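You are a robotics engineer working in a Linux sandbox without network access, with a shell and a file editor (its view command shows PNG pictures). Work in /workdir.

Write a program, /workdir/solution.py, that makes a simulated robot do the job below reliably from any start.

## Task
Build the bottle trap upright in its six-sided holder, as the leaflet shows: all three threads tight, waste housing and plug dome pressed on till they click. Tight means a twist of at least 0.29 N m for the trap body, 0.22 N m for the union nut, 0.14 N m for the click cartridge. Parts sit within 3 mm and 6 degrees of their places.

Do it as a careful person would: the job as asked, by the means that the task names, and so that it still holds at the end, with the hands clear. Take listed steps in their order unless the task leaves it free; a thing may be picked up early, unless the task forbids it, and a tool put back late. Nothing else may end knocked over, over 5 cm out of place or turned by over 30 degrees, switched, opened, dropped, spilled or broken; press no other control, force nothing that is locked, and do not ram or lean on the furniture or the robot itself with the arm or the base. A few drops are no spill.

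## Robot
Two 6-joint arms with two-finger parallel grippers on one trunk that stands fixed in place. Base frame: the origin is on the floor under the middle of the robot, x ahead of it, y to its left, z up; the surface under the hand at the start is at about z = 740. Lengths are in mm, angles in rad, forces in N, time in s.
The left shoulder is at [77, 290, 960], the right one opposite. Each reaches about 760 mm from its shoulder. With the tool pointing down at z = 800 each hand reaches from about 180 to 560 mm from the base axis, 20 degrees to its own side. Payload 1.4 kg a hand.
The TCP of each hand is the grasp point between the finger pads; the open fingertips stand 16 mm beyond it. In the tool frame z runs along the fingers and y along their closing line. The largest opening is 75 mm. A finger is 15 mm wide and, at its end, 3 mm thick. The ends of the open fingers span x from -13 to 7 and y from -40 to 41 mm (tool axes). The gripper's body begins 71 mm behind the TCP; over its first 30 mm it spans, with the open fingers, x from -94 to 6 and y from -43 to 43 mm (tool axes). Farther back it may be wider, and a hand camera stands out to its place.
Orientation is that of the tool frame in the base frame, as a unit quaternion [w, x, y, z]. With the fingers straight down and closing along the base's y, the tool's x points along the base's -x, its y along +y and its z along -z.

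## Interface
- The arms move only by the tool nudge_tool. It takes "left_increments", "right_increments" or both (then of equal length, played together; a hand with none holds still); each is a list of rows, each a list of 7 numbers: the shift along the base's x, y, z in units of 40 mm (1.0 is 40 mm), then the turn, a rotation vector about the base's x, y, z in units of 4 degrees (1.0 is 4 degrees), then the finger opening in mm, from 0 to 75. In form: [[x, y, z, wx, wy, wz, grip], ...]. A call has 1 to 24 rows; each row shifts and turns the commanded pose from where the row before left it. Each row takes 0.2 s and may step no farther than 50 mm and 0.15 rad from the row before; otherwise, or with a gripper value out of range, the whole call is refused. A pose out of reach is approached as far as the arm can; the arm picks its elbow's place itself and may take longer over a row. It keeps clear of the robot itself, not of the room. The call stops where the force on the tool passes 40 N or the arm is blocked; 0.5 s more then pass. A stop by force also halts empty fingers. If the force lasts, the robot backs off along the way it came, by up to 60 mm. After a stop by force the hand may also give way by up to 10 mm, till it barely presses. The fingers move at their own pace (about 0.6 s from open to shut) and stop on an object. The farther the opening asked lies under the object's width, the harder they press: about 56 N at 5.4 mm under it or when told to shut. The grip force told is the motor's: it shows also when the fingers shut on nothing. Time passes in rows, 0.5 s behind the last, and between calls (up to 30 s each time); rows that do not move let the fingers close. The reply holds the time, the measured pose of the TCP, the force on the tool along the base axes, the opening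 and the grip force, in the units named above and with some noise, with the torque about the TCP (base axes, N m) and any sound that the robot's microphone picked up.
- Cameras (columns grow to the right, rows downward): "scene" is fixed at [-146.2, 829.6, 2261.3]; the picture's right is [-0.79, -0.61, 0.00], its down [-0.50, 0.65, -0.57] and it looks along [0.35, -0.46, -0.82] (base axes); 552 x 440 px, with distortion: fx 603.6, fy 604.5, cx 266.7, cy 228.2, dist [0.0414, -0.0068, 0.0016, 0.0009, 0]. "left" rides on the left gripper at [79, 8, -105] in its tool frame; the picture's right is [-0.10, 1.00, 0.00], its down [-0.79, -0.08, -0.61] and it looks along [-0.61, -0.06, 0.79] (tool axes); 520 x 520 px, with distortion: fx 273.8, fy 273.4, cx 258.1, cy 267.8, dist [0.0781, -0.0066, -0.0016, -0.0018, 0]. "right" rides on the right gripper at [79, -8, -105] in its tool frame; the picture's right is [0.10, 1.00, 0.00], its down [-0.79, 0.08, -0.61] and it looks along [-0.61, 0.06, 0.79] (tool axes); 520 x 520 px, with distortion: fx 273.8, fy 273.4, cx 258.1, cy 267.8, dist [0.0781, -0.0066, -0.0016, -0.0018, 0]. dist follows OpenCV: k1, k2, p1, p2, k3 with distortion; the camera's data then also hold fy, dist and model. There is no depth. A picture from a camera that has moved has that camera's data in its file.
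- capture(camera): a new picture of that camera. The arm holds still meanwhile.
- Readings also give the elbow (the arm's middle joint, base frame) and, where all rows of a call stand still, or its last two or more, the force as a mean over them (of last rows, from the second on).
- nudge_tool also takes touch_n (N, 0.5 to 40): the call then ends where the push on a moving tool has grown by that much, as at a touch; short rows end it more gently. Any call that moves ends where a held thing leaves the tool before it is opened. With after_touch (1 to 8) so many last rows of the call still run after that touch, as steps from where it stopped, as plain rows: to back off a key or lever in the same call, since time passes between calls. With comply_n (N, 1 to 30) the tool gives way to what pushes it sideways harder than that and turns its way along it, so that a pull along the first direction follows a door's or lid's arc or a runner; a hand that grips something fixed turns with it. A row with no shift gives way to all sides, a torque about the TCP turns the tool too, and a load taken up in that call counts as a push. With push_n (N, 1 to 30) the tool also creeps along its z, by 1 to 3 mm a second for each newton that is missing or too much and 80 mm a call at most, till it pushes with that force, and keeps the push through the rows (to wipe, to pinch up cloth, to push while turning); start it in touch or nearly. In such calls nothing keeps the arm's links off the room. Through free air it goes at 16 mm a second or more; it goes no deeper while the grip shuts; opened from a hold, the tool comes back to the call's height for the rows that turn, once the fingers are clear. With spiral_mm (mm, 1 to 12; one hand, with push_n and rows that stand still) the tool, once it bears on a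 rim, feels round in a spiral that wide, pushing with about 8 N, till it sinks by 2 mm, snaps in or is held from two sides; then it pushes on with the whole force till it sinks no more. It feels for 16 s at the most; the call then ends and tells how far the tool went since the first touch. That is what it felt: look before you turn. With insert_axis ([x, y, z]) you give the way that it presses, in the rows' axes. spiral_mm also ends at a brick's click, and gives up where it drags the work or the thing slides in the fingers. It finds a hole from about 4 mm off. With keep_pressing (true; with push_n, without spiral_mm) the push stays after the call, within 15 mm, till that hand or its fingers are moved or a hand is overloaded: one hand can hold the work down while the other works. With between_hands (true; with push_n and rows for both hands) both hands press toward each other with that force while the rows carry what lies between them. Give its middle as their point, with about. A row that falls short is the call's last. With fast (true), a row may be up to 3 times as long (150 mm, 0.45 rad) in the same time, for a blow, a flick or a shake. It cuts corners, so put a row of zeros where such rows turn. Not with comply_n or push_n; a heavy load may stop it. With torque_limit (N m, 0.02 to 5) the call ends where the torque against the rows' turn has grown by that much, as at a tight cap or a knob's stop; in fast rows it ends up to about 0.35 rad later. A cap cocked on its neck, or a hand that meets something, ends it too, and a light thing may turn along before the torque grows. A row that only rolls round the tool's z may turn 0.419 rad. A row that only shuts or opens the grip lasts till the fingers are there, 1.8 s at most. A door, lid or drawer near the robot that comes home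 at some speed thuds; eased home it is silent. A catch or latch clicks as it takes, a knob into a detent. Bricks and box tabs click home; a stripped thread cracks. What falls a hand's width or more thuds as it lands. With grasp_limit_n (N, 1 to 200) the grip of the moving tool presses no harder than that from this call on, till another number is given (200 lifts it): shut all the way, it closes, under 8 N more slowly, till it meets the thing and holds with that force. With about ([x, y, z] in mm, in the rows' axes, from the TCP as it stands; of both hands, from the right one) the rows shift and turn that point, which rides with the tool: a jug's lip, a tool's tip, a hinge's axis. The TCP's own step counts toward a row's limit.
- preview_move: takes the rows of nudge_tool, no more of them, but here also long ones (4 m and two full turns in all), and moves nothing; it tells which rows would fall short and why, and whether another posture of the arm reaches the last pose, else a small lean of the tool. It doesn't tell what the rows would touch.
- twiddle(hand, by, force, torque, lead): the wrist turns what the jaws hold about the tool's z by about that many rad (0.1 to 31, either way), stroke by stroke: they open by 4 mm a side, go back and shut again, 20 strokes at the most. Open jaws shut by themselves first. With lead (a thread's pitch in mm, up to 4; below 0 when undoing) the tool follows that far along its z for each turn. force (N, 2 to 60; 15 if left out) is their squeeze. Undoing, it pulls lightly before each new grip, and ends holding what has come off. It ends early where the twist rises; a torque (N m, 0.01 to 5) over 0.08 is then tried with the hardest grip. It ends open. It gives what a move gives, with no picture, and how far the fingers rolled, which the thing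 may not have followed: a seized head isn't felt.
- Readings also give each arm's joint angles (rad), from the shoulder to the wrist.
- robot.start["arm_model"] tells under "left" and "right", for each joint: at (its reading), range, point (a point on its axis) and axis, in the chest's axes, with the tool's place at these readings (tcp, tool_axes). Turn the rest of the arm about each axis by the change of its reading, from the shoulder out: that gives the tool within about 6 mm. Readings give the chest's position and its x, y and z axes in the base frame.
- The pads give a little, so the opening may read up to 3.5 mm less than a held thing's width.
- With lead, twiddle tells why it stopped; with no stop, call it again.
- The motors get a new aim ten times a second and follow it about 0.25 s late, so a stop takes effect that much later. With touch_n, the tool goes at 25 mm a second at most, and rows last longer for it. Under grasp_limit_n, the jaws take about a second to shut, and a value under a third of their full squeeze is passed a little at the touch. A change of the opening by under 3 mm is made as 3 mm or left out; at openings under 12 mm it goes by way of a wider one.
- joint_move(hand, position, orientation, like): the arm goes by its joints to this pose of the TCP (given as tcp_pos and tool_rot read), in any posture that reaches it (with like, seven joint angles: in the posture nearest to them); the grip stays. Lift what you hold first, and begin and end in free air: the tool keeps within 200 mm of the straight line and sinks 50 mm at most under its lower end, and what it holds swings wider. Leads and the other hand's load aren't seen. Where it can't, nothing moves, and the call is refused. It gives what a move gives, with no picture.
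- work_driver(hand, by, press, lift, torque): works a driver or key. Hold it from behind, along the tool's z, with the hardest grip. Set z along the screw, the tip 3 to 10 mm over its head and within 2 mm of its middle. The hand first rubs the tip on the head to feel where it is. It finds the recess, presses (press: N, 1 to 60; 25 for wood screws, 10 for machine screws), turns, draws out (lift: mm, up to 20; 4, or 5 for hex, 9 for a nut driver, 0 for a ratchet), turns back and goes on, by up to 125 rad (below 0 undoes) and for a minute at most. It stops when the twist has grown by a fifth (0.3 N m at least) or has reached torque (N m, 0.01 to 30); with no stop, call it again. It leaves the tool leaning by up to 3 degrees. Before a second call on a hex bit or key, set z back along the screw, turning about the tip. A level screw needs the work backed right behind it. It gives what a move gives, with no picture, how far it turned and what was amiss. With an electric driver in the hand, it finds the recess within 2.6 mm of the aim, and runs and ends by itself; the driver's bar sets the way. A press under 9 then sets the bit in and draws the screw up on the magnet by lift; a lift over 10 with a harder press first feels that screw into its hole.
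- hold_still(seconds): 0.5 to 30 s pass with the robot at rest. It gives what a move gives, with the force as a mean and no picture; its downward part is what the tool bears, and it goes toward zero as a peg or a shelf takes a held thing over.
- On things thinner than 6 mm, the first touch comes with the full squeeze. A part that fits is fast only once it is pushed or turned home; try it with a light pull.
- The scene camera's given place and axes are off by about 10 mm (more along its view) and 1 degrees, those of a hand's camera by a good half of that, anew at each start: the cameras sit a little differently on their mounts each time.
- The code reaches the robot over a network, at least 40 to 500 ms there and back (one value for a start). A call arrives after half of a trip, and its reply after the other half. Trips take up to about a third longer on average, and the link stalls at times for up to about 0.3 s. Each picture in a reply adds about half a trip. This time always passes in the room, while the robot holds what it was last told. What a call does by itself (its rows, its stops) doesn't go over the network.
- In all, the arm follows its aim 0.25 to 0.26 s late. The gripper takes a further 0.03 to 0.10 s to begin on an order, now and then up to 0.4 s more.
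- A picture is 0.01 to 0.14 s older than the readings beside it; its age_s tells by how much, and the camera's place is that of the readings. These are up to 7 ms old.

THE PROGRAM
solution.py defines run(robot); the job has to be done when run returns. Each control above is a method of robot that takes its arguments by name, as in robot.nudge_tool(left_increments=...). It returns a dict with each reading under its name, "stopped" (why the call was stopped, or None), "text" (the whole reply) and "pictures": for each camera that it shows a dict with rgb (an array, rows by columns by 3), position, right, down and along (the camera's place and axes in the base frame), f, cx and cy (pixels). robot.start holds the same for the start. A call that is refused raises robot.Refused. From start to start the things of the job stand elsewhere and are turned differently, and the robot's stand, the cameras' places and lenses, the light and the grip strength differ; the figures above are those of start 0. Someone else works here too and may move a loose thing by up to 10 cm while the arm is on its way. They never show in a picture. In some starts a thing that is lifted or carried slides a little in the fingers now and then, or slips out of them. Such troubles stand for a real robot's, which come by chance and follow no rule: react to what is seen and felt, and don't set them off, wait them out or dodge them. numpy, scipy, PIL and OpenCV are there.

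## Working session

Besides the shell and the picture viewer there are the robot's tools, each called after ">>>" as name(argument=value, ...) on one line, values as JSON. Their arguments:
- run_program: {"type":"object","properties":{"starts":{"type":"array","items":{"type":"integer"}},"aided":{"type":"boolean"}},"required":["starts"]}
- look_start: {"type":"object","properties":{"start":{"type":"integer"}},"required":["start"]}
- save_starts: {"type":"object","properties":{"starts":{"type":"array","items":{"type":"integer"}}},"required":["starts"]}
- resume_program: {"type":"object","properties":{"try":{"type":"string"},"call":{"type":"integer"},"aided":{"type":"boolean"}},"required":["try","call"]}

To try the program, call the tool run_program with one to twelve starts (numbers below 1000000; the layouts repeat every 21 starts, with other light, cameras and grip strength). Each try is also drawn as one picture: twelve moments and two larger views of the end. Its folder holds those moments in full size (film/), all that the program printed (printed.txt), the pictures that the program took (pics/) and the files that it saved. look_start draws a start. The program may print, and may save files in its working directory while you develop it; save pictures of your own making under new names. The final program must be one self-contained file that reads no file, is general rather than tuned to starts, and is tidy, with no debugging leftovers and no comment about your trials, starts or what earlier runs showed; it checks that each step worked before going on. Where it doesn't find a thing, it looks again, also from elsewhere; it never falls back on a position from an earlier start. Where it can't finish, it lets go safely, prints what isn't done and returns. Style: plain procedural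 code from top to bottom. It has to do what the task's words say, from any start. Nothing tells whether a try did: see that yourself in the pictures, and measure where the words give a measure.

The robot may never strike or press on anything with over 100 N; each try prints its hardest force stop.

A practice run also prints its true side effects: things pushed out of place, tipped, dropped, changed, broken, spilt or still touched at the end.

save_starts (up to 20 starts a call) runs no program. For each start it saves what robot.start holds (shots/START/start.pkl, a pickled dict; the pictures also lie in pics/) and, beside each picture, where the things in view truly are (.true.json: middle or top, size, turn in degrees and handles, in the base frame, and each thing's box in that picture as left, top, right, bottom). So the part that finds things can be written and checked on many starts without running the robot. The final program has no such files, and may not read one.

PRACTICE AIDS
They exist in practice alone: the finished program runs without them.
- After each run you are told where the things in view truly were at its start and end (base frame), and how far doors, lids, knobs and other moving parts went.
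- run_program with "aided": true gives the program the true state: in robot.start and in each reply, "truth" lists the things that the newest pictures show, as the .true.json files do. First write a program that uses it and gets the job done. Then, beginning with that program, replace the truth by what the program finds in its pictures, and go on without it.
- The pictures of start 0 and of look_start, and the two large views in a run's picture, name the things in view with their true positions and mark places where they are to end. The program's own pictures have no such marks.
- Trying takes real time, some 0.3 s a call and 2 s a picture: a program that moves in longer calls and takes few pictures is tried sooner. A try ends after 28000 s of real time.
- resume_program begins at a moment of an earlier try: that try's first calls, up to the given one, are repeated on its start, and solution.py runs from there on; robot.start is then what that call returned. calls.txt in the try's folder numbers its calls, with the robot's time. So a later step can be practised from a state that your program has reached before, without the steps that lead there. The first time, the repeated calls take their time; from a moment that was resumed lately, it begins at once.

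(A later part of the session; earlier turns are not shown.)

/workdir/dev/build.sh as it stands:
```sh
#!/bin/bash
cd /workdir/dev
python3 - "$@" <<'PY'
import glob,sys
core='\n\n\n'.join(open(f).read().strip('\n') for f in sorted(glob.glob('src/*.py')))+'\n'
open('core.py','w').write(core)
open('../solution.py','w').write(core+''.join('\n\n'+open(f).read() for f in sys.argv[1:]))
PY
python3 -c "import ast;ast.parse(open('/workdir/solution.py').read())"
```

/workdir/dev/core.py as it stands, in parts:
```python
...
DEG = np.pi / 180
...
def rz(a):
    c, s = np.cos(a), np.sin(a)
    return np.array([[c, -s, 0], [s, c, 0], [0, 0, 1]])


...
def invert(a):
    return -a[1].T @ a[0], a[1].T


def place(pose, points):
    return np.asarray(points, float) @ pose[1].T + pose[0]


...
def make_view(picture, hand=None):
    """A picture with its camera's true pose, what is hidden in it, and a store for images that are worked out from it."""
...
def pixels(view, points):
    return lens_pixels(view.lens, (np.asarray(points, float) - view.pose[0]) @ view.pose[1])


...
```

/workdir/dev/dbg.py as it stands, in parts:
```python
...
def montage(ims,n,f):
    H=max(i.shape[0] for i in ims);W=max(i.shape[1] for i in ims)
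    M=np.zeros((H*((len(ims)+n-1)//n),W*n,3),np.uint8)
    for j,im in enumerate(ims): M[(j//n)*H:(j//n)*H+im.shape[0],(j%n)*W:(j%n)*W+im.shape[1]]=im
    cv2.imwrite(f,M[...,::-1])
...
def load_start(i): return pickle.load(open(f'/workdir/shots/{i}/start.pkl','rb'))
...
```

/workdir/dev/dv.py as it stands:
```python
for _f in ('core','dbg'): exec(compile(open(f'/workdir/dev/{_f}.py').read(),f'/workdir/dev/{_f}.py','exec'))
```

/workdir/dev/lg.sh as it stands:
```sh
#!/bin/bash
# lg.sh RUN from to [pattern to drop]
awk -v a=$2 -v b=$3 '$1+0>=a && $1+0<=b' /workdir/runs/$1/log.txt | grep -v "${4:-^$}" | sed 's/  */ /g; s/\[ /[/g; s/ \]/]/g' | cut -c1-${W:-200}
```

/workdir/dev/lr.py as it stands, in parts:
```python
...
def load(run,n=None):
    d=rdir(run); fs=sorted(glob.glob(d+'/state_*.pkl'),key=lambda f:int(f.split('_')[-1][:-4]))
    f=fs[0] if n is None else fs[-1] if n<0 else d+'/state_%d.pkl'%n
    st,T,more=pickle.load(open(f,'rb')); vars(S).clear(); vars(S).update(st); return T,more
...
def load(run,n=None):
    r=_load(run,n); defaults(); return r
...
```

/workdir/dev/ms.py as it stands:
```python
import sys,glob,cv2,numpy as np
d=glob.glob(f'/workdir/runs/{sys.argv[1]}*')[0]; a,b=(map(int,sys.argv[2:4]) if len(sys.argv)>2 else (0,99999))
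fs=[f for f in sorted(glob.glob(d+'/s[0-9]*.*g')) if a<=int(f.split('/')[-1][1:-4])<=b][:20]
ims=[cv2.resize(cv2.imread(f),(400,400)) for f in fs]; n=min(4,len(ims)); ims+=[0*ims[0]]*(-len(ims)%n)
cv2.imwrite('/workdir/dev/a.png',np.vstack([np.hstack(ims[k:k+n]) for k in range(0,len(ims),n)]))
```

```bash
cd /workdir/dev; cat dbg.py | head -70; sed -n 1,80p src/40_see.py; python3 - <<'E'
import json
print(json.load(open('/workdir/shots/3/pics/000_scene.true.json')))
E
ls ../shots/3 ../shots/3/pics
```

```text
import pickle
np.set_printoptions(precision=2,suppress=True,linewidth=170)
def montage(ims,n,f):
    H=max(i.shape[0] for i in ims);W=max(i.shape[1] for i in ims)
    M=np.zeros((H*((len(ims)+n-1)//n),W*n,3),np.uint8)
    for j,im in enumerate(ims): M[(j//n)*H:(j//n)*H+im.shape[0],(j%n)*W:(j%n)*W+im.shape[1]]=im
    cv2.imwrite(f,M[...,::-1])
def draw(view,Ps,box=None,z=3,size=None,pad=12,gamma=1,cols=((255,0,255),(0,255,255),(255,255,0))):
    if not isinstance(Ps,list): Ps=[Ps]
    im=view.rgb; uvs=[pixels(view,P) for P in Ps]; uv=np.concatenate(uvs)
    if gamma!=1: im=(255*(im/255.)**gamma).astype(np.uint8)
    if box is None: box=np.clip(np.r_[uv.min(0)-pad,uv.max(0)+pad].astype(int),0,max(im.shape))
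    box=np.array(box)
    if box[2]-box[0]<4 or box[3]-box[1]<4: box=np.array([0,0,520,520])
    if size: z=size/max(box[2]-box[0],box[3]-box[1])
    out=cv2.resize(im[box[1]:box[3],box[0]:box[2]],None,fx=z,fy=z,interpolation=cv2.INTER_CUBIC)
    for k,uv in enumerate(uvs):
        for u in np.clip(uv,-999,999): cv2.circle(out,tuple(int(v) for v in ((u-box[:2]+0.5)*z-0.5)*16),13,cols[k%len(cols)],-1,cv2.LINE_AA,4)
    return out
def outl(view,outline,pose): return place(pose,outline(place(invert(pose),view.pose[0]))[0])
class FakeRobot:
    def __init__(s,st): s.start=st
def load_start(i): return pickle.load(open(f'/workdir/shots/{i}/start.pkl','rb'))
def truth_of(i):
    import json; T={}
    for j in (i%21,i%21+21):
        for c in ('scene','left','right'):
            try:
                for t in json.load(open(f'/workdir/shots/{j}/pics/000_{c}.true.json'))['things']: T[t['name']]=t
            except FileNotFoundError: pass
    return T
def load_state(run):
    d,T,more=pickle.load(open(f'/workdir/runs/{run}/state.pkl','rb')); vars(S).update(d); return T,more
def crop(view,c,r,size=380,gamma=1,upright=True):
    """picture around a 3D point, turned so that up is up"""
    uv=pixels(view,c); k=r*view.lens['f']/((c-view.pose[0])@view.pose[1][:,2])
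    d=pixels(view,c+[0,0,1.])-uv; a=np.degrees(np.arctan2(d[0],-d[1])) if upright else 0
    M=cv2.getRotationMatrix2D(tuple(map(float,uv)),a,size/2/k); M[:,2]+=size/2-uv
    im=view.rgb if gamma==1 else (255*(view.rgb/255.)**gamma).astype(np.uint8)
    return cv2.warpAffine(im,M,(size,size),flags=cv2.INTER_CUBIC),M
def crop_draw(view,c,r,Ps,size=380,gamma=1,cols=((255,0,255),(0,255,255),(255,255,0))):
    im,M=crop(view,c,r,size,gamma)
    for k,P in enumerate(Ps):
        if len(P):
            for u in np.clip(pixels(view,P)@M[:,:2].T+M[:,2],-999,999): cv2.circle(im,tuple(int(x) for x in u*16),12,cols[k%len(cols)],-1,cv2.LINE_AA,4)
    return im

def rays(view, uv):
    lens = view.lens
    uv = np.asarray(uv, float)
    points = np.concatenate([(uv - [lens["cx"], lens["cy"]]) / lens["f"], np.ones(uv.shape[:-1] + (1,))], -1)
    for _ in range(12):
        points[..., :2] += 0.85 * (uv - lens_pixels(lens, points)) / lens["f"]
    return points @ view.pose[1].T



OLD_MOUNT={h:(np.array([79.2,7.75*s,-104.8]),turn([-0.4966,-0.5473,1.6019] if s>0 else [-0.5334,-0.4838,1.4153])) for h,s in SIDE.items()}
# ---------------------------------------------------------------- pictures

# A shut finger in the tool frame: its outline as the hand's camera sees it, and convex pieces that cover it.
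FINGER = np.array([[-43.1, 1.8, -28.8], [-18.4, 0.23, -0.3], [-4.4, 0.05, 14.8], [5.7, 0.23, 15.4],
                   [6.8, 2.47, 14.9], [6.8, 7.4, -12.3], [6.95, 22.5, -48.8]])
GRIPPER_PIECES = [np.vstack([FINGER[1:6], [[6.8, 0.6, -12.3], [-29, 0.9, -12.3]]]),
                  np.vstack([FINGER[[0, 5, 6]], [[6.8, 0.6, -12.3], [-29, 0.9, -12.3], [7, 25, -75], [7, 2, -75], [-75, 2, -60]]]),
                  np.array([[7, 25, -60], [7, -40, -60], [40, 25, -110], [40, -40, -110], [-80, 25, -60], [-80, -40, -60]])]
FINGERS, COVERED = 1, 2  # marks for what hides a pixel


def given_pose(picture):
    u, _, vt = np.linalg.svd(np.array([picture["right"], picture["down"], picture["along"]], float).T)
    return np.array(picture["position"], float), u @ vt


def make_view(picture, hand=None):
    """A picture with its camera's true pose, what is hidden in it, and a store for images that are worked out from it."""
    view = SimpleNamespace(lens=picture, rgb=picture["rgb"], hand=hand, pose=given_pose(picture))
    view.hidden, view.store = np.zeros(view.rgb.shape[:2], np.uint8), {}
    if hand:
        view.read = with_backlash(hand, compose(view.pose, invert(mount(hand))))
        view.gap = S.gap[hand]
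        locate_view(view)
    return view


def planes(view):
    """The colour planes in which edges are sought."""
    if "planes" not in view.store:
        red, green, blue = np.moveaxis(16 * np.sqrt(view.rgb.astype(np.float32) + 4), 2, 0)
        view.store["planes"] = cv2.GaussianBlur(np.dstack([(red + green + blue) / 3, 1.5 * (red - green), 0.4 * (red + green) - 0.8 * blue]), (0, 0), 0.6)
    return view.store["planes"]


def locate_view(view):
    view.tool = true_pose(view.hand, view.read)
    view.pose = compose(view.tool, mount(view.hand, S.errors[view.hand]))
    view.hidden = np.zeros_like(view.hidden)
    for piece, mark in zip(GRIPPER_PIECES, (FINGERS, FINGERS, COVERED)):
        for side in (1, -1):
            hide(view, place(view.tool, (piece + [0, view.gap / 2, 0]) * [1, side, 1]), mark)


def hide_hand(view, hand, point):
    """Marks where the other hand's fingers stand in front of a point."""
    for side in (1, -1):
        pieces = [place(here(hand), (piece + [0, S.gap[hand] / 2, 0]) * [1, side, 1]) for piece in GRIPPER_PIECES]
        if norm((pieces[0][1] - view.pose[0])[:2]) < norm((point - view.pose[0])[:2]) + 5:
            for piece in pieces:
                hide(view, piece, COVERED, 3)


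def hide(view, corners, mark, margin=2):
    """Marks the part of the picture that a convex thing covers."""
    between = np.vstack([(share * corners[:, None] + (1 - share) * corners).reshape(-1, 3) for share in (0.5, 0.7, 0.9)])
    between = between[(between - view.pose[0]) @ view.pose[1][:, 2] > 12]
    if len(between):
        hull = cv2.convexHull(np.round(np.clip(pixels(view, between), -3000, 3000)).astype(np.int32))
        cv2.fillConvexPoly(view.hidden, hull, mark)
        cv2.polylines(view.hidden, [hull], True, mark, 2 * margin)


def look(camera):
    picture = S.robot.capture(camera=camera)["pictures"][camera]
    return make_view(picture, camera if camera in SIDE else None)


def lens_pixels(lens, points):
    depth = np.maximum(points[..., 2], 1e-3)
    x, y = points[..., 0] / depth, points[..., 1] / depth
    k1, k2, p1, p2 = lens.get("dist", [0] * 4)[:4]
    r2 = np.minimum(x * x + y * y, 4)
    k = 1 + k1 * r2 + k2 * r2 * r2
    return np.stack([lens["f"] * (x * k + 2 * p1 * x * y + p2 * (r2 + 2 * x * x)) + lens["cx"],
                     lens.get("fy", lens["f"]) * (y * k + p1 * (r2 + 2 * y * y) + 2 * p2 * x * y) + lens["cy"]], -1)


def pixels(view, points):
    return lens_pixels(view.lens, (np.asarray(points, float) - view.pose[0]) @ view.pose[1])
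{'time_s': 0.0, 'things': [{'name': 'trap cup', 'centre': [386.0, -95.0, 769.0], 'size': [56.0, 56.0, 58.0], 'yaw': 112.0, 'tilt': 0, 'foot_top_z': [740.0, 798.0], 'box': [281, 230, 300, 254]}, {'name': 'cup seal', 'centre': [356.0, -299.0, 756.0], 'size': [60.0, 60.0, 4.0], 'yaw': -138.0, 'tilt': 0, 'foot_top_z': [754.0, 758.0], 'box': [316, 196, 335, 211]}, {'name': 'dip tube', 'centre': [588.0, -27.0, 790.0], 'size': [32.0, 32.0, 100.0], 'yaw': 158.0, 'tilt': 0, 'foot_top_z': [740.0, 840.0], 'box': [213, 214, 225, 243]}, {'name': 'cone washer', 'centre': [304.0, -354.0, 758.0], 'size': [41.0, 41.0, 8.0], 'yaw': -135.0, 'tilt': 0, 'foot_top_z': [754.0, 762.0], 'box': [341, 192, 355, 202]}, {'name': 'basin gasket', 'centre': [626.0, -97.0, 744.0], 'size': [58.0, 58.0, 8.0], 'yaw': -161.0, 'tilt': 0, 'foot_top_z': [740.0, 748.0], 'box': [211, 211, 230, 226]}, {'name': 'waste strainer', 'centre': [438.0, -432.0, 751.0], 'size': [60.0, 60.0, 22.0], 'yaw': 71.0, 'tilt': 0, 'foot_top_z': [740.0, 762.0], 'box': [311, 166, 329, 175]}, {'name': 'trap body', 'centre': [686.0, -160.0, 766.0], 'size': [77.0, 60.0, 72.0], 'yaw': -142.0, 'tilt': 92, 'foot_top_z': [725.0, 806.0], 'box': [201, 179, 227, 207]}, {'name': 'union nut', 'centre': [402.0, -204.0, 752.0], 'size': [52.0, 52.0, 24.0], 'yaw': -18.0, 'tilt': 0, 'foot_top_z': [740.0, 764.0], 'box': [292, 211, 309, 228]}, {'name': 'waste housing', 'centre': [711.0, -22.0, 764.0], 'size': [58.0, 58.0, 49.0], 'yaw': 124.0, 'tilt': 0, 'foot_top_z': [740.0, 789.0], 'box': [174, 209, 193, 231]}, {'name': 'click cartridge', 'centre': [501.0, -279.0, 759.0], 'size': [22.0, 22.0, 58.0], 'yaw': -12.0, 'tilt': 90, 'foot_top_z': [748.0, 770.0], 'box': [275, 186, 290, 197]}, {'name': 'plug dome', 'centre': [382.0, -580.0, 751.0], 'size': [58.0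, 58.0, 22.0], 'yaw': 154.0, 'tilt': 0, 'foot_top_z': [740.0, 762.0], 'box': [343, 141, 360, 154]}, {'name': 'leaflet', 'centre': [751.0, -384.0, 873.0], 'size': [420.0, 193.0, 265.0], 'yaw': -126.0, 'tilt': 0, 'foot_top_z': [740.0, 1005.0], 'box': [159, 61, 297, 188]}]}
../shots/3:
pics
start.pkl

../shots/3/pics:
000_left.json
000_left.png
000_left.true.json
000_right.json
000_right.png
000_right.true.json
000_scene.json
000_scene.png
000_scene.true.json
```

```bash
cd /workdir/dev; export OMP_NUM_THREADS=1; ./build.sh xlog.py; cat > t51.py <<'E'
exec(open('dv.py').read())
H={**{i:(520,100,0) for i in (2,4,9,10,11,14,15,19)},7:(520,50,0),**{i:(520,0,0) for i in (0,1,12,17)},6:(520,-50,0),8:(520,-100,0),18:(520,-100,0),5:(520,-300,0),13:(570,-150,0),**{i:(509,-226,-45) for i in (3,16,20)}}
ims=[]
for i in (2,7,0,6,8,5,13,3,16,20,23,24):
    st=load_start(i); v=make_view(st['pictures']['scene']); h=H[i%21]
    pose=(np.array([h[0],h[1],740.]),rz(h[2]*DEG))
    x,y=np.meshgrid(np.arange(700,-701,-4.),np.arange(1000,-1001,-4.),indexing='ij')
    P=place(pose,np.dstack([x,y,0*x])); uv=pixels(v,P).astype(np.float32)
    im=cv2.remap(v.rgb,uv[...,0],uv[...,1],cv2.INTER_LINEAR).copy()
    def px(p): q=place(invert(pose),np.array([*p,740.])); return int((1000-q[1])/4),int((700-q[0])/4)
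    for a in range(-600,701,200): cv2.putText(im,str(a),(2,int((700-a)/4)),0,0.35,(255,255,0))
    for a in range(-800,801,200): cv2.putText(im,str(a),(int((1000-a)/4)-10,345),0,0.35,(255,255,0)); cv2.circle(im,(int((1000-a)/4),175),1,(255,0,0),-1)
    for xx in range(240,580,40):
        for yy in range(-480,481,40): cv2.circle(im,px((xx,yy)),1,(255,0,255),-1)
    cv2.putText(im,str(i),(230,15),0,0.5,(255,255,0))
    ims.append(im)
montage(ims,3,'a.png')
E
python3 t51.py
```

```text
(no output)
```

View /workdir/dev/a.png

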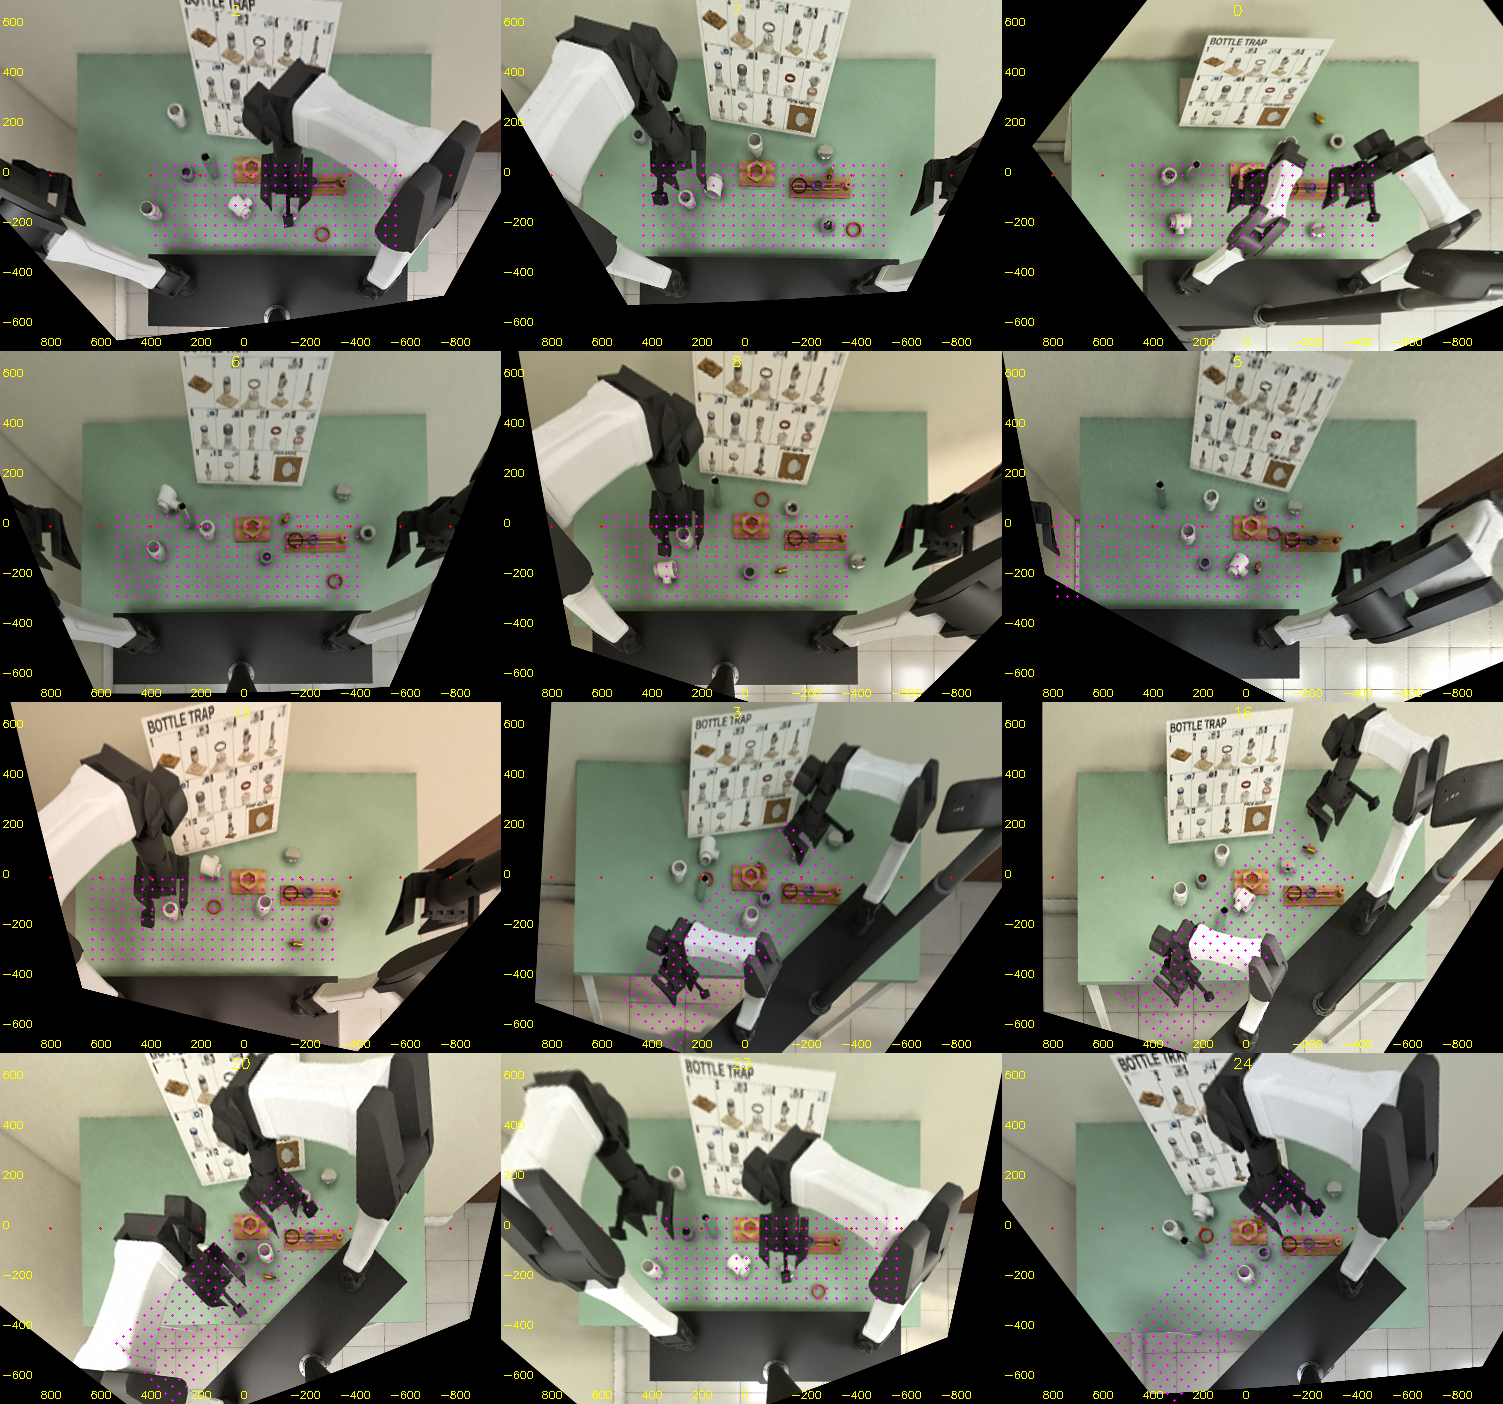

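```bash
cd /workdir/dev
for r in ../runs/071_start*; do echo $r; grep -E "take body|taken|held body" $r/log.txt | awk '/take body/{f=1} f{print} /taken/{f=0}' | cut -c1-100 | sed 's/  */ /g' | paste -sd' ' | sed 's/ \([0-9]* take body\)/\n   \1/g' | sed 's/T\[body[^t]*//g' | cut -c1-170; done
```

```text
../runs/071_start108

   218 take body right 0 [-99. 78. 0.] q2 0.84  248 held body 0.62/185 [-0.3 -0.4 1.1] [ 0. 0.1 -0.1] gap 39.6 taken True gap 39.6 
   263 take body left 0 [106. -48. 0.] q2 1.83  280 held body 0.55/208 [-0.2 0. 1.5] [0. 0. 0.] gap 39.2 til  280 taken True gap 39.2 
   299 take body right 0 [120. 37. 0.] q2 1.21
../runs/071_start109

   176 take body left 0 [104. -42. 0.] q2 2.54  195 taken False gap 59.0 
   195 take body left 0 [128. -48. 0.] q2 2.08  216 taken False gap 59.3 
   216 take body left 0 [104. -54. 0.] q2 2.46  236 held body 0.45/206 [-4.7 -0.1 3. ] [-0.1 -0.6 -0.1] gap 39.8 taken True gap 39.8 
   255 take body left 0 [30. 30. 0.] q2 2.36  270 held body 0.74/218 [-0.9 -0. -0.6] [-0. 0. 0.] gap 40.1 til  270 taken True gap 40.1
../runs/071_start110

   179 take body left 0 [104. -54. 0.] q2 1.16  201 taken False gap 58.8 
   201 take body left 0 [128. -54. 0.] q2 1.45  218 held body 0.52/197 [-2.1 0. -0.5] [0. 0. 0.] gap 39.6 t  218 taken True gap 39.6 
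   233 take body right 0 [105. 30. 0.] q2 0.97  257 held body 0.74/234 [1.9 0. 1.4] [ 0. 0. -0.] gap 39.1 tilt  257 taken True gap 39.1
../runs/071_start111

   168 take body left 0 [104. -48. 0.] q2 1.69  181 taken False gap 58.8 
   181 take body left 0 [ 81. -54. 0.] q2 1.73  194 taken False gap 58.7 
   194 take body left 0 [129. -54. 0.] q2 1.22  218 taken False gap 58.7 
   218 take body left 0 [105. -42. 0.] q2 1.79  231 taken False gap 59.0 
   231 take body left 0 [ 84. -54. 0.] q2 1.72  247 held body 0.56/181 [-4.1 0. 3.4] [-0. -0.5 -0.1] gap 40.1 taken True gap 40.1 
   262 take body right 0 [90. 30. 0.] q2 1.80  280 held body 0.63/239 [1.3 0. 0.3] [ 0. 0. -0.] gap 40.0 tilt   280 taken True gap 40.0
../runs/071_start112

   182 take body left 1 [-75. 114. 0.] q2 2.06  203 held body 0.41/234 [-1.2 -0. -0.5] [0. 0. 0.] gap 57.4 tilt  203 taken True gap 57.4 
   217 take body right 0 [107. -54. 0.] q2 2.42  235 taken False gap 59.2 
   235 take body left 0 [-72. 72. 0.] q2 1.16  256 held body 0.78/172 [0. 0. 0.3] [-0. -0. 0.] gap 39.1 til  256 taken True gap 39.1 
   271 take body left 0 [30. 30. 0.] q2 2.15  288 held body 0.70/215 [-0.8 0. -0.2] [-0. -0. 0.] gap 40.0 ti  288 taken True gap 40.0
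../runs/071_start113

   183 take body left 0 [104. -54. 0.] q2 2.34  201 taken False gap 59.4 
   201 take body left 0 [-76. 54. 0.] q2 2.22  215 held body 0.70/216 [-0.1 -0.4 0.6] [ 0.1 0. -0.2] gap 38.9 taken True gap 38.9 
   231 take body right 0 [90. 30. 0.] q2 1.38  259 held body 0.70/237 [0.3 0. 0.2] [-0.1 0. 0. ] gap 40.0 ti  259 taken True gap 40.0
../runs/071_start114

   206 take body left 1 [-75. 114. 0.] q2 1.88  230 held body 0.36/233 [-1.5 -0. -0.1] [ 0. -0. 0.] gap 57.3 taken True gap 57.3 
   243 take body right 0 [107. -42. 0.] q2 2.48  257 held body 0.54/241 [-5.2 0.1 3.1] [ 0.1 -3. 0.1] gap 39.8 taken True gap 39.8 
   271 take body left 0 [90. 30. 0.] q2 2.32  287 held body 0.72/235 [ 0.1 0. -0.5] [ 0. 0. -0.] gap 40.0 t  287 taken True gap 40.0
../runs/071_start115

   166 take body left 0 [105. -54. 0.] q2 2.61  183 taken False gap 59.4 
   183 take body left 0 [ 81. -48. 0.] q2 2.39  204 held body 0.46/226 [-0.5 0. 1. ] [0. 0. 0.] gap 39.7 til  204 taken True gap 39.7 
   218 take body right 0 [105. 48. 0.] q2 1.79  236 held body 0.51/231 [-0.4 0.1 0.6] [ 0.1 0. -0. ] gap 39.1 taken True gap 39.1
../runs/071_start116

   189 take body left 0 [-76. 54. 0.] q2 1.22  212 held body 0.73/189 [-1.2 0.5 -0.4] [-0.2 -0.5 0.2] gap 38.9 taken True gap 38.9 
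   226 take body left 0 [30. 30. 0.] q2 2.22  242 held body 0.72/217 [ 0.5 -0. 0.3] [-0. 0. 0.] gap 40.3 ti  242 taken True gap 40.3
../runs/071_start118

   215 take body left 1 [-51. 114. 0.] q2 0.77  236 held body 0.52/233 [0.1 0. 0.3] [-0. 0.1 -0. ] gap 57.8 ti  236 taken True gap 57.8 
   252 take body right 0 [107. -54. 0.] q2 2.25  269 taken False gap 58.9 
   269 take body left 0 [-62. 66. 0.] q2 1.37  288 held body 0.69/181 [ 0.5 -0.4 1.4] [ 0.1 -0.1 -0.1] gap 40.2 taken True gap 40.2 
   302 take body right 0 [90. 30. 0.] q2 2.40  322 held body 0.73/236 [-0. -0.1 0. ] [ 0. -0. -0.] gap 40.0 taken True gap 40.0
../runs/071_start119

   162 take body left 1 [-76. 114. 0.] q2 1.46  180 held body 0.37/236 [-0.5 -0. 1.1] [ 0. -0. 0.] gap 57.2 taken True gap 57.2 
   193 take body right 0 [107. -54. 0.] q2 1.97  215 taken False gap 58.6 
   215 take body left 0 [-62. 66. 0.] q2 1.30  236 held body 0.75/183 [ 0.7 -0.4 0.4] [ 0.1 0.7 -0.1] gap 40.2 taken True gap 40.2 
   253 take body left 0 [30. 30. 0.] q2 1.87  265 taken False gap 75.0 
   265 take body left 0 [30. 30. 0.] q2 1.47  282 held body 0.66/225 [ 1.1 0. -0.5] [ 0. 0. -0.] gap 40.0 til  282 taken True gap 40.0
../runs/071_start96

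   264 take body right 0 [105. -48. 0.] q2 1.77  279 taken False gap 59.0 
   279 take body left 0 [-75. 60. 0.] q2 1.77  301 held body 0.73/181 [ 0.7 -0.5 0.1] [ 0. 0.8 -0.1] gap 38.9 taken True gap 38.9 
   317 take body left 0 [45. 30. 0.] q2 1.43  335 held body 0.71/229 [-1.3 0. -0.4] [-0. 0.1 -0. ] gap 39.2 taken True gap 39.2
```

```bash
cd /workdir/dev; sed -n 1,110p src/30_move.py; cat t44.py
```

```text
# ---------------------------------------------------------------- keeping clear of things

# Balls (x, y, z, radius) that cover a shut finger and the rest of the hand, in the tool frame.
FINGER_BALLS = np.array([[4.5, 1.5, 13.5, 2], [-3, 1.5, 13.5, 2], [4, 2.3, 6, 2.6], [-10, 2, 6, 2.4], [4, 2.8, -3, 3], [-18, 2.8, -3, 3],
                         [3, 4, -12, 4], [-11, 4, -12, 4], [-25, 4, -12, 4], [1, 7, -26, 7], [-17, 7, -26, 7], [-36, 7, -26, 7],
                         [-2, 11, -42, 10], [-26, 11, -42, 10], [-46, 10, -30, 10], [-60, 13, -40, 15],
                         [-5, 13, -60, 13], [-36, 13, -60, 13], [-62, 13, -60, 13], [-82, 13, -66, 16]])
HAND_BALLS = np.array([[x, y, -82, 16] for x in (-9, -44, -80) for y in (-30, 0, 30)]
                      + [[-44, 0, -115, 36], [-44, 0, -160, 38], [-44, 0, -200, 40], [-80, 0, -102, 15]]
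                      + [[10, 0, -124, 10], [35, 0, -122, 10], [60, 0, -120, 10]])


def hand_balls(hand, gap, spare=0.0):
    """Balls that cover a hand, with some room to spare round all but the fingers."""
    cameras = [[*(lens - 14 * axes[:, 2]), 17] for lens, axes in (mount(hand), mount(hand, S.errors[hand]))]
    fingers = [(FINGER_BALLS + [0, gap / 2, 0, 0]) * [1, side, 1, 1] for side in (1, -1)]
    return np.vstack(fingers + [np.vstack([HAND_BALLS, cameras]) + [0, 0, 0, spare]])


def arm_balls(hand, pose, balls):
    """Balls that ride with the tool, put into the base frame, and those of the forearm and of the motor that stands out from the wrist."""
    _, elbow, forearm, wrist = links(hand, inverse(hand, pose, loose=True))[0]
    outward = unit(np.cross(np.cross(UP, wrist - shoulder(hand)), forearm - wrist))
    own = [[*at, 40] for at in np.linspace(elbow, forearm, 5)] + [[*(wrist + 63 * outward), 44]]
    return np.vstack([np.c_[place(pose, balls[:, :3]), balls[:, 3]], own])


def surroundings(blocks, table=True):
    """A function that tells how near some balls come to the table or to blocks (pose, half size, rounded or not)."""
    middles, axes = np.array([b[0][0] for b in blocks], float), np.array([b[0][1] for b in blocks])
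    halves, rounded = np.array([b[1] for b in blocks], float), np.array([b[2] for b in blocks])

    def nearest(balls):
        out = np.abs((balls[:, :3] - middles[:, None]) @ axes)
        out[rounded, :, 0], out[rounded, :, 1] = norm(out[rounded, :, :2]), 0
        out -= halves[:, None]
        distance = (norm(np.maximum(out, 0)) + np.minimum(out.max(-1), 0)).min(0)
        return ((np.minimum(distance, balls[:, 2] - TABLE) if table else distance) - balls[:, 3]).min()
    return nearest


def apart(balls, others):
    return (cdist(balls[:, :3], others[:, :3]) - others[:, 3] - balls[:, 3:]).min()


def room_for(hand):
    """A function that tells how near the arm, with what it holds, comes to anything at a pose of its tool."""
    other = OTHER[hand]
    its_balls = arm_balls(other, aim(other), hand_balls(other, S.grip[other]))
    own = hand_balls(hand, S.gap[hand])
    if hand in S.hold:
        own = np.vstack([own, part_balls(S.hold[hand].name, S.hold[hand].pose)])
    nearest = surroundings(obstacles())

    def room(pose):
        balls = arm_balls(hand, pose, own)
        return min(nearest(balls), apart(balls, its_balls) - 15)
    return room


# ---------------------------------------------------------------- moving

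def read_pose(reply, hand):
    w, x, y, z = reply[hand + "_tool_rot"]
    return np.array(reply[hand + "_tcp_pos"], float), Rotation.from_quat([x, y, z, w]).as_matrix()


def with_backlash(hand, read):
    """A read pose, turned by what the first joint's link trails its motor."""
    R = rz(S.trail[hand])
    return shoulder(hand) + R @ (read[0] - shoulder(hand)), R @ read[1]


def note(reply):
    S.reply = reply
    for hand in SIDE:
        read = read_pose(reply, hand)
        motor = bearing(place(read, -WRIST_TO_TCP) - shoulder(hand))
        S.trail[hand] = np.clip(S.trail[hand] + S.motor.get(hand, motor) - motor, -BACKLASH, BACKLASH)
        S.motor[hand], S.read[hand], S.gap[hand] = motor, with_backlash(hand, read), reply[hand + "_finger_gap"]
    return reply


def here(hand):
    return true_pose(hand, S.read[hand])


def aim(hand):
    return true_pose(hand, S.command[hand])


def send(hand, path, make_room=True, **options):
    """Plays a path of motor poses with the grip that is set; gives the last reply. An idle hand that bars the way is parked."""
    for first in range(0, len(path), 24):
        rows = []
        for pose in path[first:first + 24]:
            before = S.command[hand]
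            rows.append([*((pose[0] - before[0]) / 40), *(turn_vector(pose[1] @ before[1].T) / (4 * DEG)), S.grip[hand]])
            S.command[hand] = pose
        reply = note(S.robot.nudge_tool(**{hand + "_increments": np.array(rows).tolist()}, **options))
        ended = reply["stopped"] or "out of reach" in reply["text"]
        if ended:
            S.command[hand] = S.read[hand]
        if hand in S.hold and (S.gap[hand] < 0.3 * S.hold[hand].width or "left the tool" in reply["text"]):
            S.lost_at, S.grip[hand] = place(here(hand), S.hold[hand].pose[0]), 75.0
            raise Trouble(f"the {S.hold.pop(hand).name} slipped out of the fingers")
        if "other arm" in reply["text"] and make_room and S.grip[OTHER[hand]]:
            park(OTHER[hand], False)
            rest = path[np.argmin([norm(pose[0] - S.read[hand][0]) + 100 * norm(turn_vector(pose[1] @ S.read[hand][1].T)) for pose in path]):]
            return send(hand, line_steps(S.command[hand], rest[0], 5) + rest[1:], False, **options)
exec(open('lr.py').read())
import sys
run,st=sys.argv[1],int(sys.argv[2]); name=sys.argv[3]; ks=list(map(int,sys.argv[4:]))
load(run,st)
print({h:(S.errors[h][MOUNT][:3].round(1),S.mounts[h][0][:3].round(1)) for h in SIDE})
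ims=[]
for v in [v for v in pics(run,min(ks),max(ks),72.) if v.k in ks]:
    sh=register(v,())
    F=np.vstack([place(v.tool,(np.linspace(a,b,8)+[0,v.gap/2,0])*[1,s,1]) for s in (1,-1) for a,b in zip(FINGER[1:5],FINGER[2:6])])
    pose=S.places[name]
    fit=see_in_tower([v],name,[pose],60,[],upright_spread(name,2,2))
    print(v.k,'shift',sh.round(1),'tip over foot',(F[:,2].min()-pose[0][2]).round(1),'part moved',(fit.point-place(pose,60*UP)).round(1),fit.support.round(2),(fit.pose[1][:2,2]/DEG).round(1))
    im=crop_draw(v,place(pose,50*UP),55,[trace(v,part_outline(name),pose)[0],F],size=520); ims.append(im)
while len(ims)%3: ims.append(0*ims[0])
cv2.imwrite('a.png',np.vstack([np.hstack(ims[k:k+3]) for k in range(0,len(ims),3)])[...,::-1])
```

```bash
cd /workdir/dev; W=175 ./lg.sh 071_start119 215 425 | head -90
```

```text
 215 taken False gap 58.6
 215 direct body 119 0.00
 215 ===== shift_part body t340 cpu86
 215 move body 0.69 [480. 280. 740.]
 215 take body left 0 [-62. 66. 0.] q2 1.30
 219 resting body 14 0.80/190 [0.7 -0.4 1.8] [-0.8 -0.3 0.6] T[body [330.0, 80.0] yaw 5.0 tilt 92 z [725.0, 806.0]]
 227 resting body 4 0.84/183 [-0.3 -0.8 0.4] [0. -0. -0.1] T[body [330.0, 80.0] yaw 5.0 tilt 92 z [725.0, 806.0]]
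 236 held body 0.75/183 [0.7 -0.4 0.4] [0.1 0.7 -0.1] gap 40.2 T[body [325.0, 66.0] yaw 6.0 tilt 92 z [775.0, 855.0]]
 236 taken True gap 40.2
 249 lowered 11.4 of 14.0 at [476.6 284.6 809.] lag [-0.2 1.8 -4.4] F [-1.5, -0.4, 4.8] T [0.0, 0.2, 0.03] gap 40.2
 253 resting body 20 0.68/192 [2.6 -1.5 -0.6] [-0. 0.3 0.2] T[body [492.0, 279.0] yaw 9.0 tilt 0 z [740.0, 812.0]]
 253 direct body 150 0.86
 253 take body left 0 [30. 30. 0.] q2 1.87
 255 resting body 14 0.06/239 [0.8 1.4 0.2] [0. -0. -1.6] T[body [563.0, 269.0] yaw 7.0 tilt 0 z [740.0, 812.0]]
 255 FIND AGAIN body [483. 278. 739.] T[body [563.0, 269.0] yaw 7.0 tilt 0 z [740.0, 812.0]]
 261 found 2 missing [] body 0.71[554. 268. 775.]
 265 found 4 missing [] body 0.68[554. 269. 774.]
 265 found again [554. 268. 738.] [0.01 0. 1.] T[body [563.0, 269.0] yaw 7.0 tilt 0 z [740.0, 812.0]]
 265 taken False gap 75.0
 265 direct body 114 0.87
 265 take body left 0 [30. 30. 0.] q2 1.47
 268 resting body 14 0.73/240 [-0.7 -0.6 0.6] [0.1 0.1 0.3] T[body [563.0, 269.0] yaw 7.0 tilt 0 z [740.0, 812.0]]
 274 resting body 4 0.71/234 [0. 0.7 -0.1] [0.1 -0. 0.] T[body [563.0, 269.0] yaw 7.0 tilt 0 z [740.0, 812.0]]
 282 held body 0.66/225 [1.1 0. -0.5] [0. 0. -0.] gap 40.0 T[body [548.0, 262.0] yaw 7.0 tilt 1 z [789.0, 862.0]]
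 282 taken True gap 40.0
 282 ===== put_in body left t468 cpu130
 285 watch right [403. 32. 857.]
 287 reg l [-1. 0.2 1.3] 0.53/188
 287 reg r [-2.5 0.3 1.9] 0.59/306
 287 see cup 0.66(0.61)/203 moved [0.2 -0.1 -0.1] at [0.2 -0.1 65.9] lean [0.3 -0.] T[cup [520.0, 100.0] yaw -29.0 tilt 0 z [748.0, 806.0]]
 287 see body 0.57(0.43)/443 moved [-0.1 -0.1 -1.4] at [-2.9 1.4 86.1] lean [0.7 -1.1] T[body [518.0, 92.0] yaw -84.0 tilt 1 z [825.0, 899.0]]
 292 reg l [-1.6 -0.2 1.] 0.53/174
 292 reg r [-2.2 0.5 1.8] 0.54/306
 292 see cup 0.60(0.56)/184 moved [0.1 0.1 -0.3] at [0.3 0. 65.6] lean [0.6 0.] T[cup [520.0, 100.0] yaw -29.0 tilt 0 z [748.0, 806.0]]
 292 see body 0.56(0.41)/429 moved [-0.3 -1.1 -0.1] at [0.5 -0.8 74.5] lean [0. -0.3] T[body [521.0, 91.0] yaw -84.0 tilt 1 z [814.0, 888.0]]
 295 reg l [-1.7 -0.9 1.6] 0.53/166
 295 reg r [-2.1 0.4 1.6] 0.55/303
 295 see cup 0.64(0.60)/177 moved [0.2 -0. -0.6] at [0.5 0. 65.] lean [1. 0.1] T[cup [520.0, 100.0] yaw -29.0 tilt 0 z [748.0, 806.0]]
 295 see body 0.57(0.43)/437 moved [0.3 0. -0.1] at [0.1 -0.7 70.3] lean [0.2 0.2] T[body [520.0, 92.0] yaw -84.0 tilt 1 z [810.0, 884.0]]
 301 lowered 6.0 of 6.0 at [517. 106. 875.3] lag [1.9 0.8 -2.8] F [3.0, -0.8, 4.6] T [0.13, 0.22, 0.0] gap 40.0
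 304 ===== check_seat body left t496 cpu133
 306 reg l [-1.1 -0.5 -0.3] 0.56/149
 306 reg r [-2.1 0.7 1.5] 0.61/262
 306 see body 0.63(0.52)/473 moved [1.6 0.1 -1.1] at [1.6 0.1 96.9] lean [1. -0.2] T[body [522.0, 92.0] yaw -84.0 tilt 0 z [802.0, 874.0]]
 306 SEAT body 0.63 [1.6 0.1 4.9] [1. -0.2]
 306 ===== tighten body t496 cpu134
 307 strokes [22. 37. -83.]
 310 reg l [-2.2 -1. -0.1] 0.71/363
 312 reg l [-2.1 -1. 0.6] 0.68/364
 321 reg l [-2.4 0.3 0.2] 0.67/355
 329 send24 at [517.5 104.7 877.1] lag [3.2 1.5 -1.8] F [4.4, -1.9, 2.4] T [-0.06, 0.1, 0.1] gap 40.0
 333 send24 at [518.1 105.3 875.4] lag [2.5 0.9 -1.1] F [-5.6, 1.0, 0.5] T [-0.06, 0.0, 0.06] gap 39.9
 337 send24 at [518.1 104.5 873.4] lag [2.5 1.7 -0.1] F [-7.9, 2.3, -0.2] T [-0.07, 0.04, 0.04] gap 40.0
 341 send24 at [518.3 104.9 872.3] lag [2.3 1.3 0.] F [-7.8, 1.6, 0.5] T [0.02, 0.01, 0.06] gap 40.0
 345 send24 at [519.7 105.3 870.4] lag [1. 0.9 0.9] F [-7.8, 2.2, 0.4] T [0.01, -0.05, 0.09] gap 39.8
 351 reg l [-0. -0. -0.] 0.34/342
 361 reg l [-0. -0. -0.] 0.34/377
 371 reg l [-0. -0. -0.] 0.35/379
 380 reg l [-0. -0. 0.] 0.28/353
 388 reg l [-0. -0. 0.] 0.19/308
 398 reg l [-0. -0. 0.] 0.20/327
 404 reg l [-0. -0. 0.] 0.26/348
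 410 TROUBLE the body doesn't get tight
 410 ===== tighten body t654 cpu140
 410 strokes [22. 37. -83.]
 412 reg l [-0. -0. -0.] 0.28/358
 414 reg l [-0. -0. 0.] 0.28/356
 420 reg l [-0. -0. -0.] 0.29/326
```

```bash
cd /workdir/dev; python3 ms.py 071_start119 236 425
```

```text
(no output)
```

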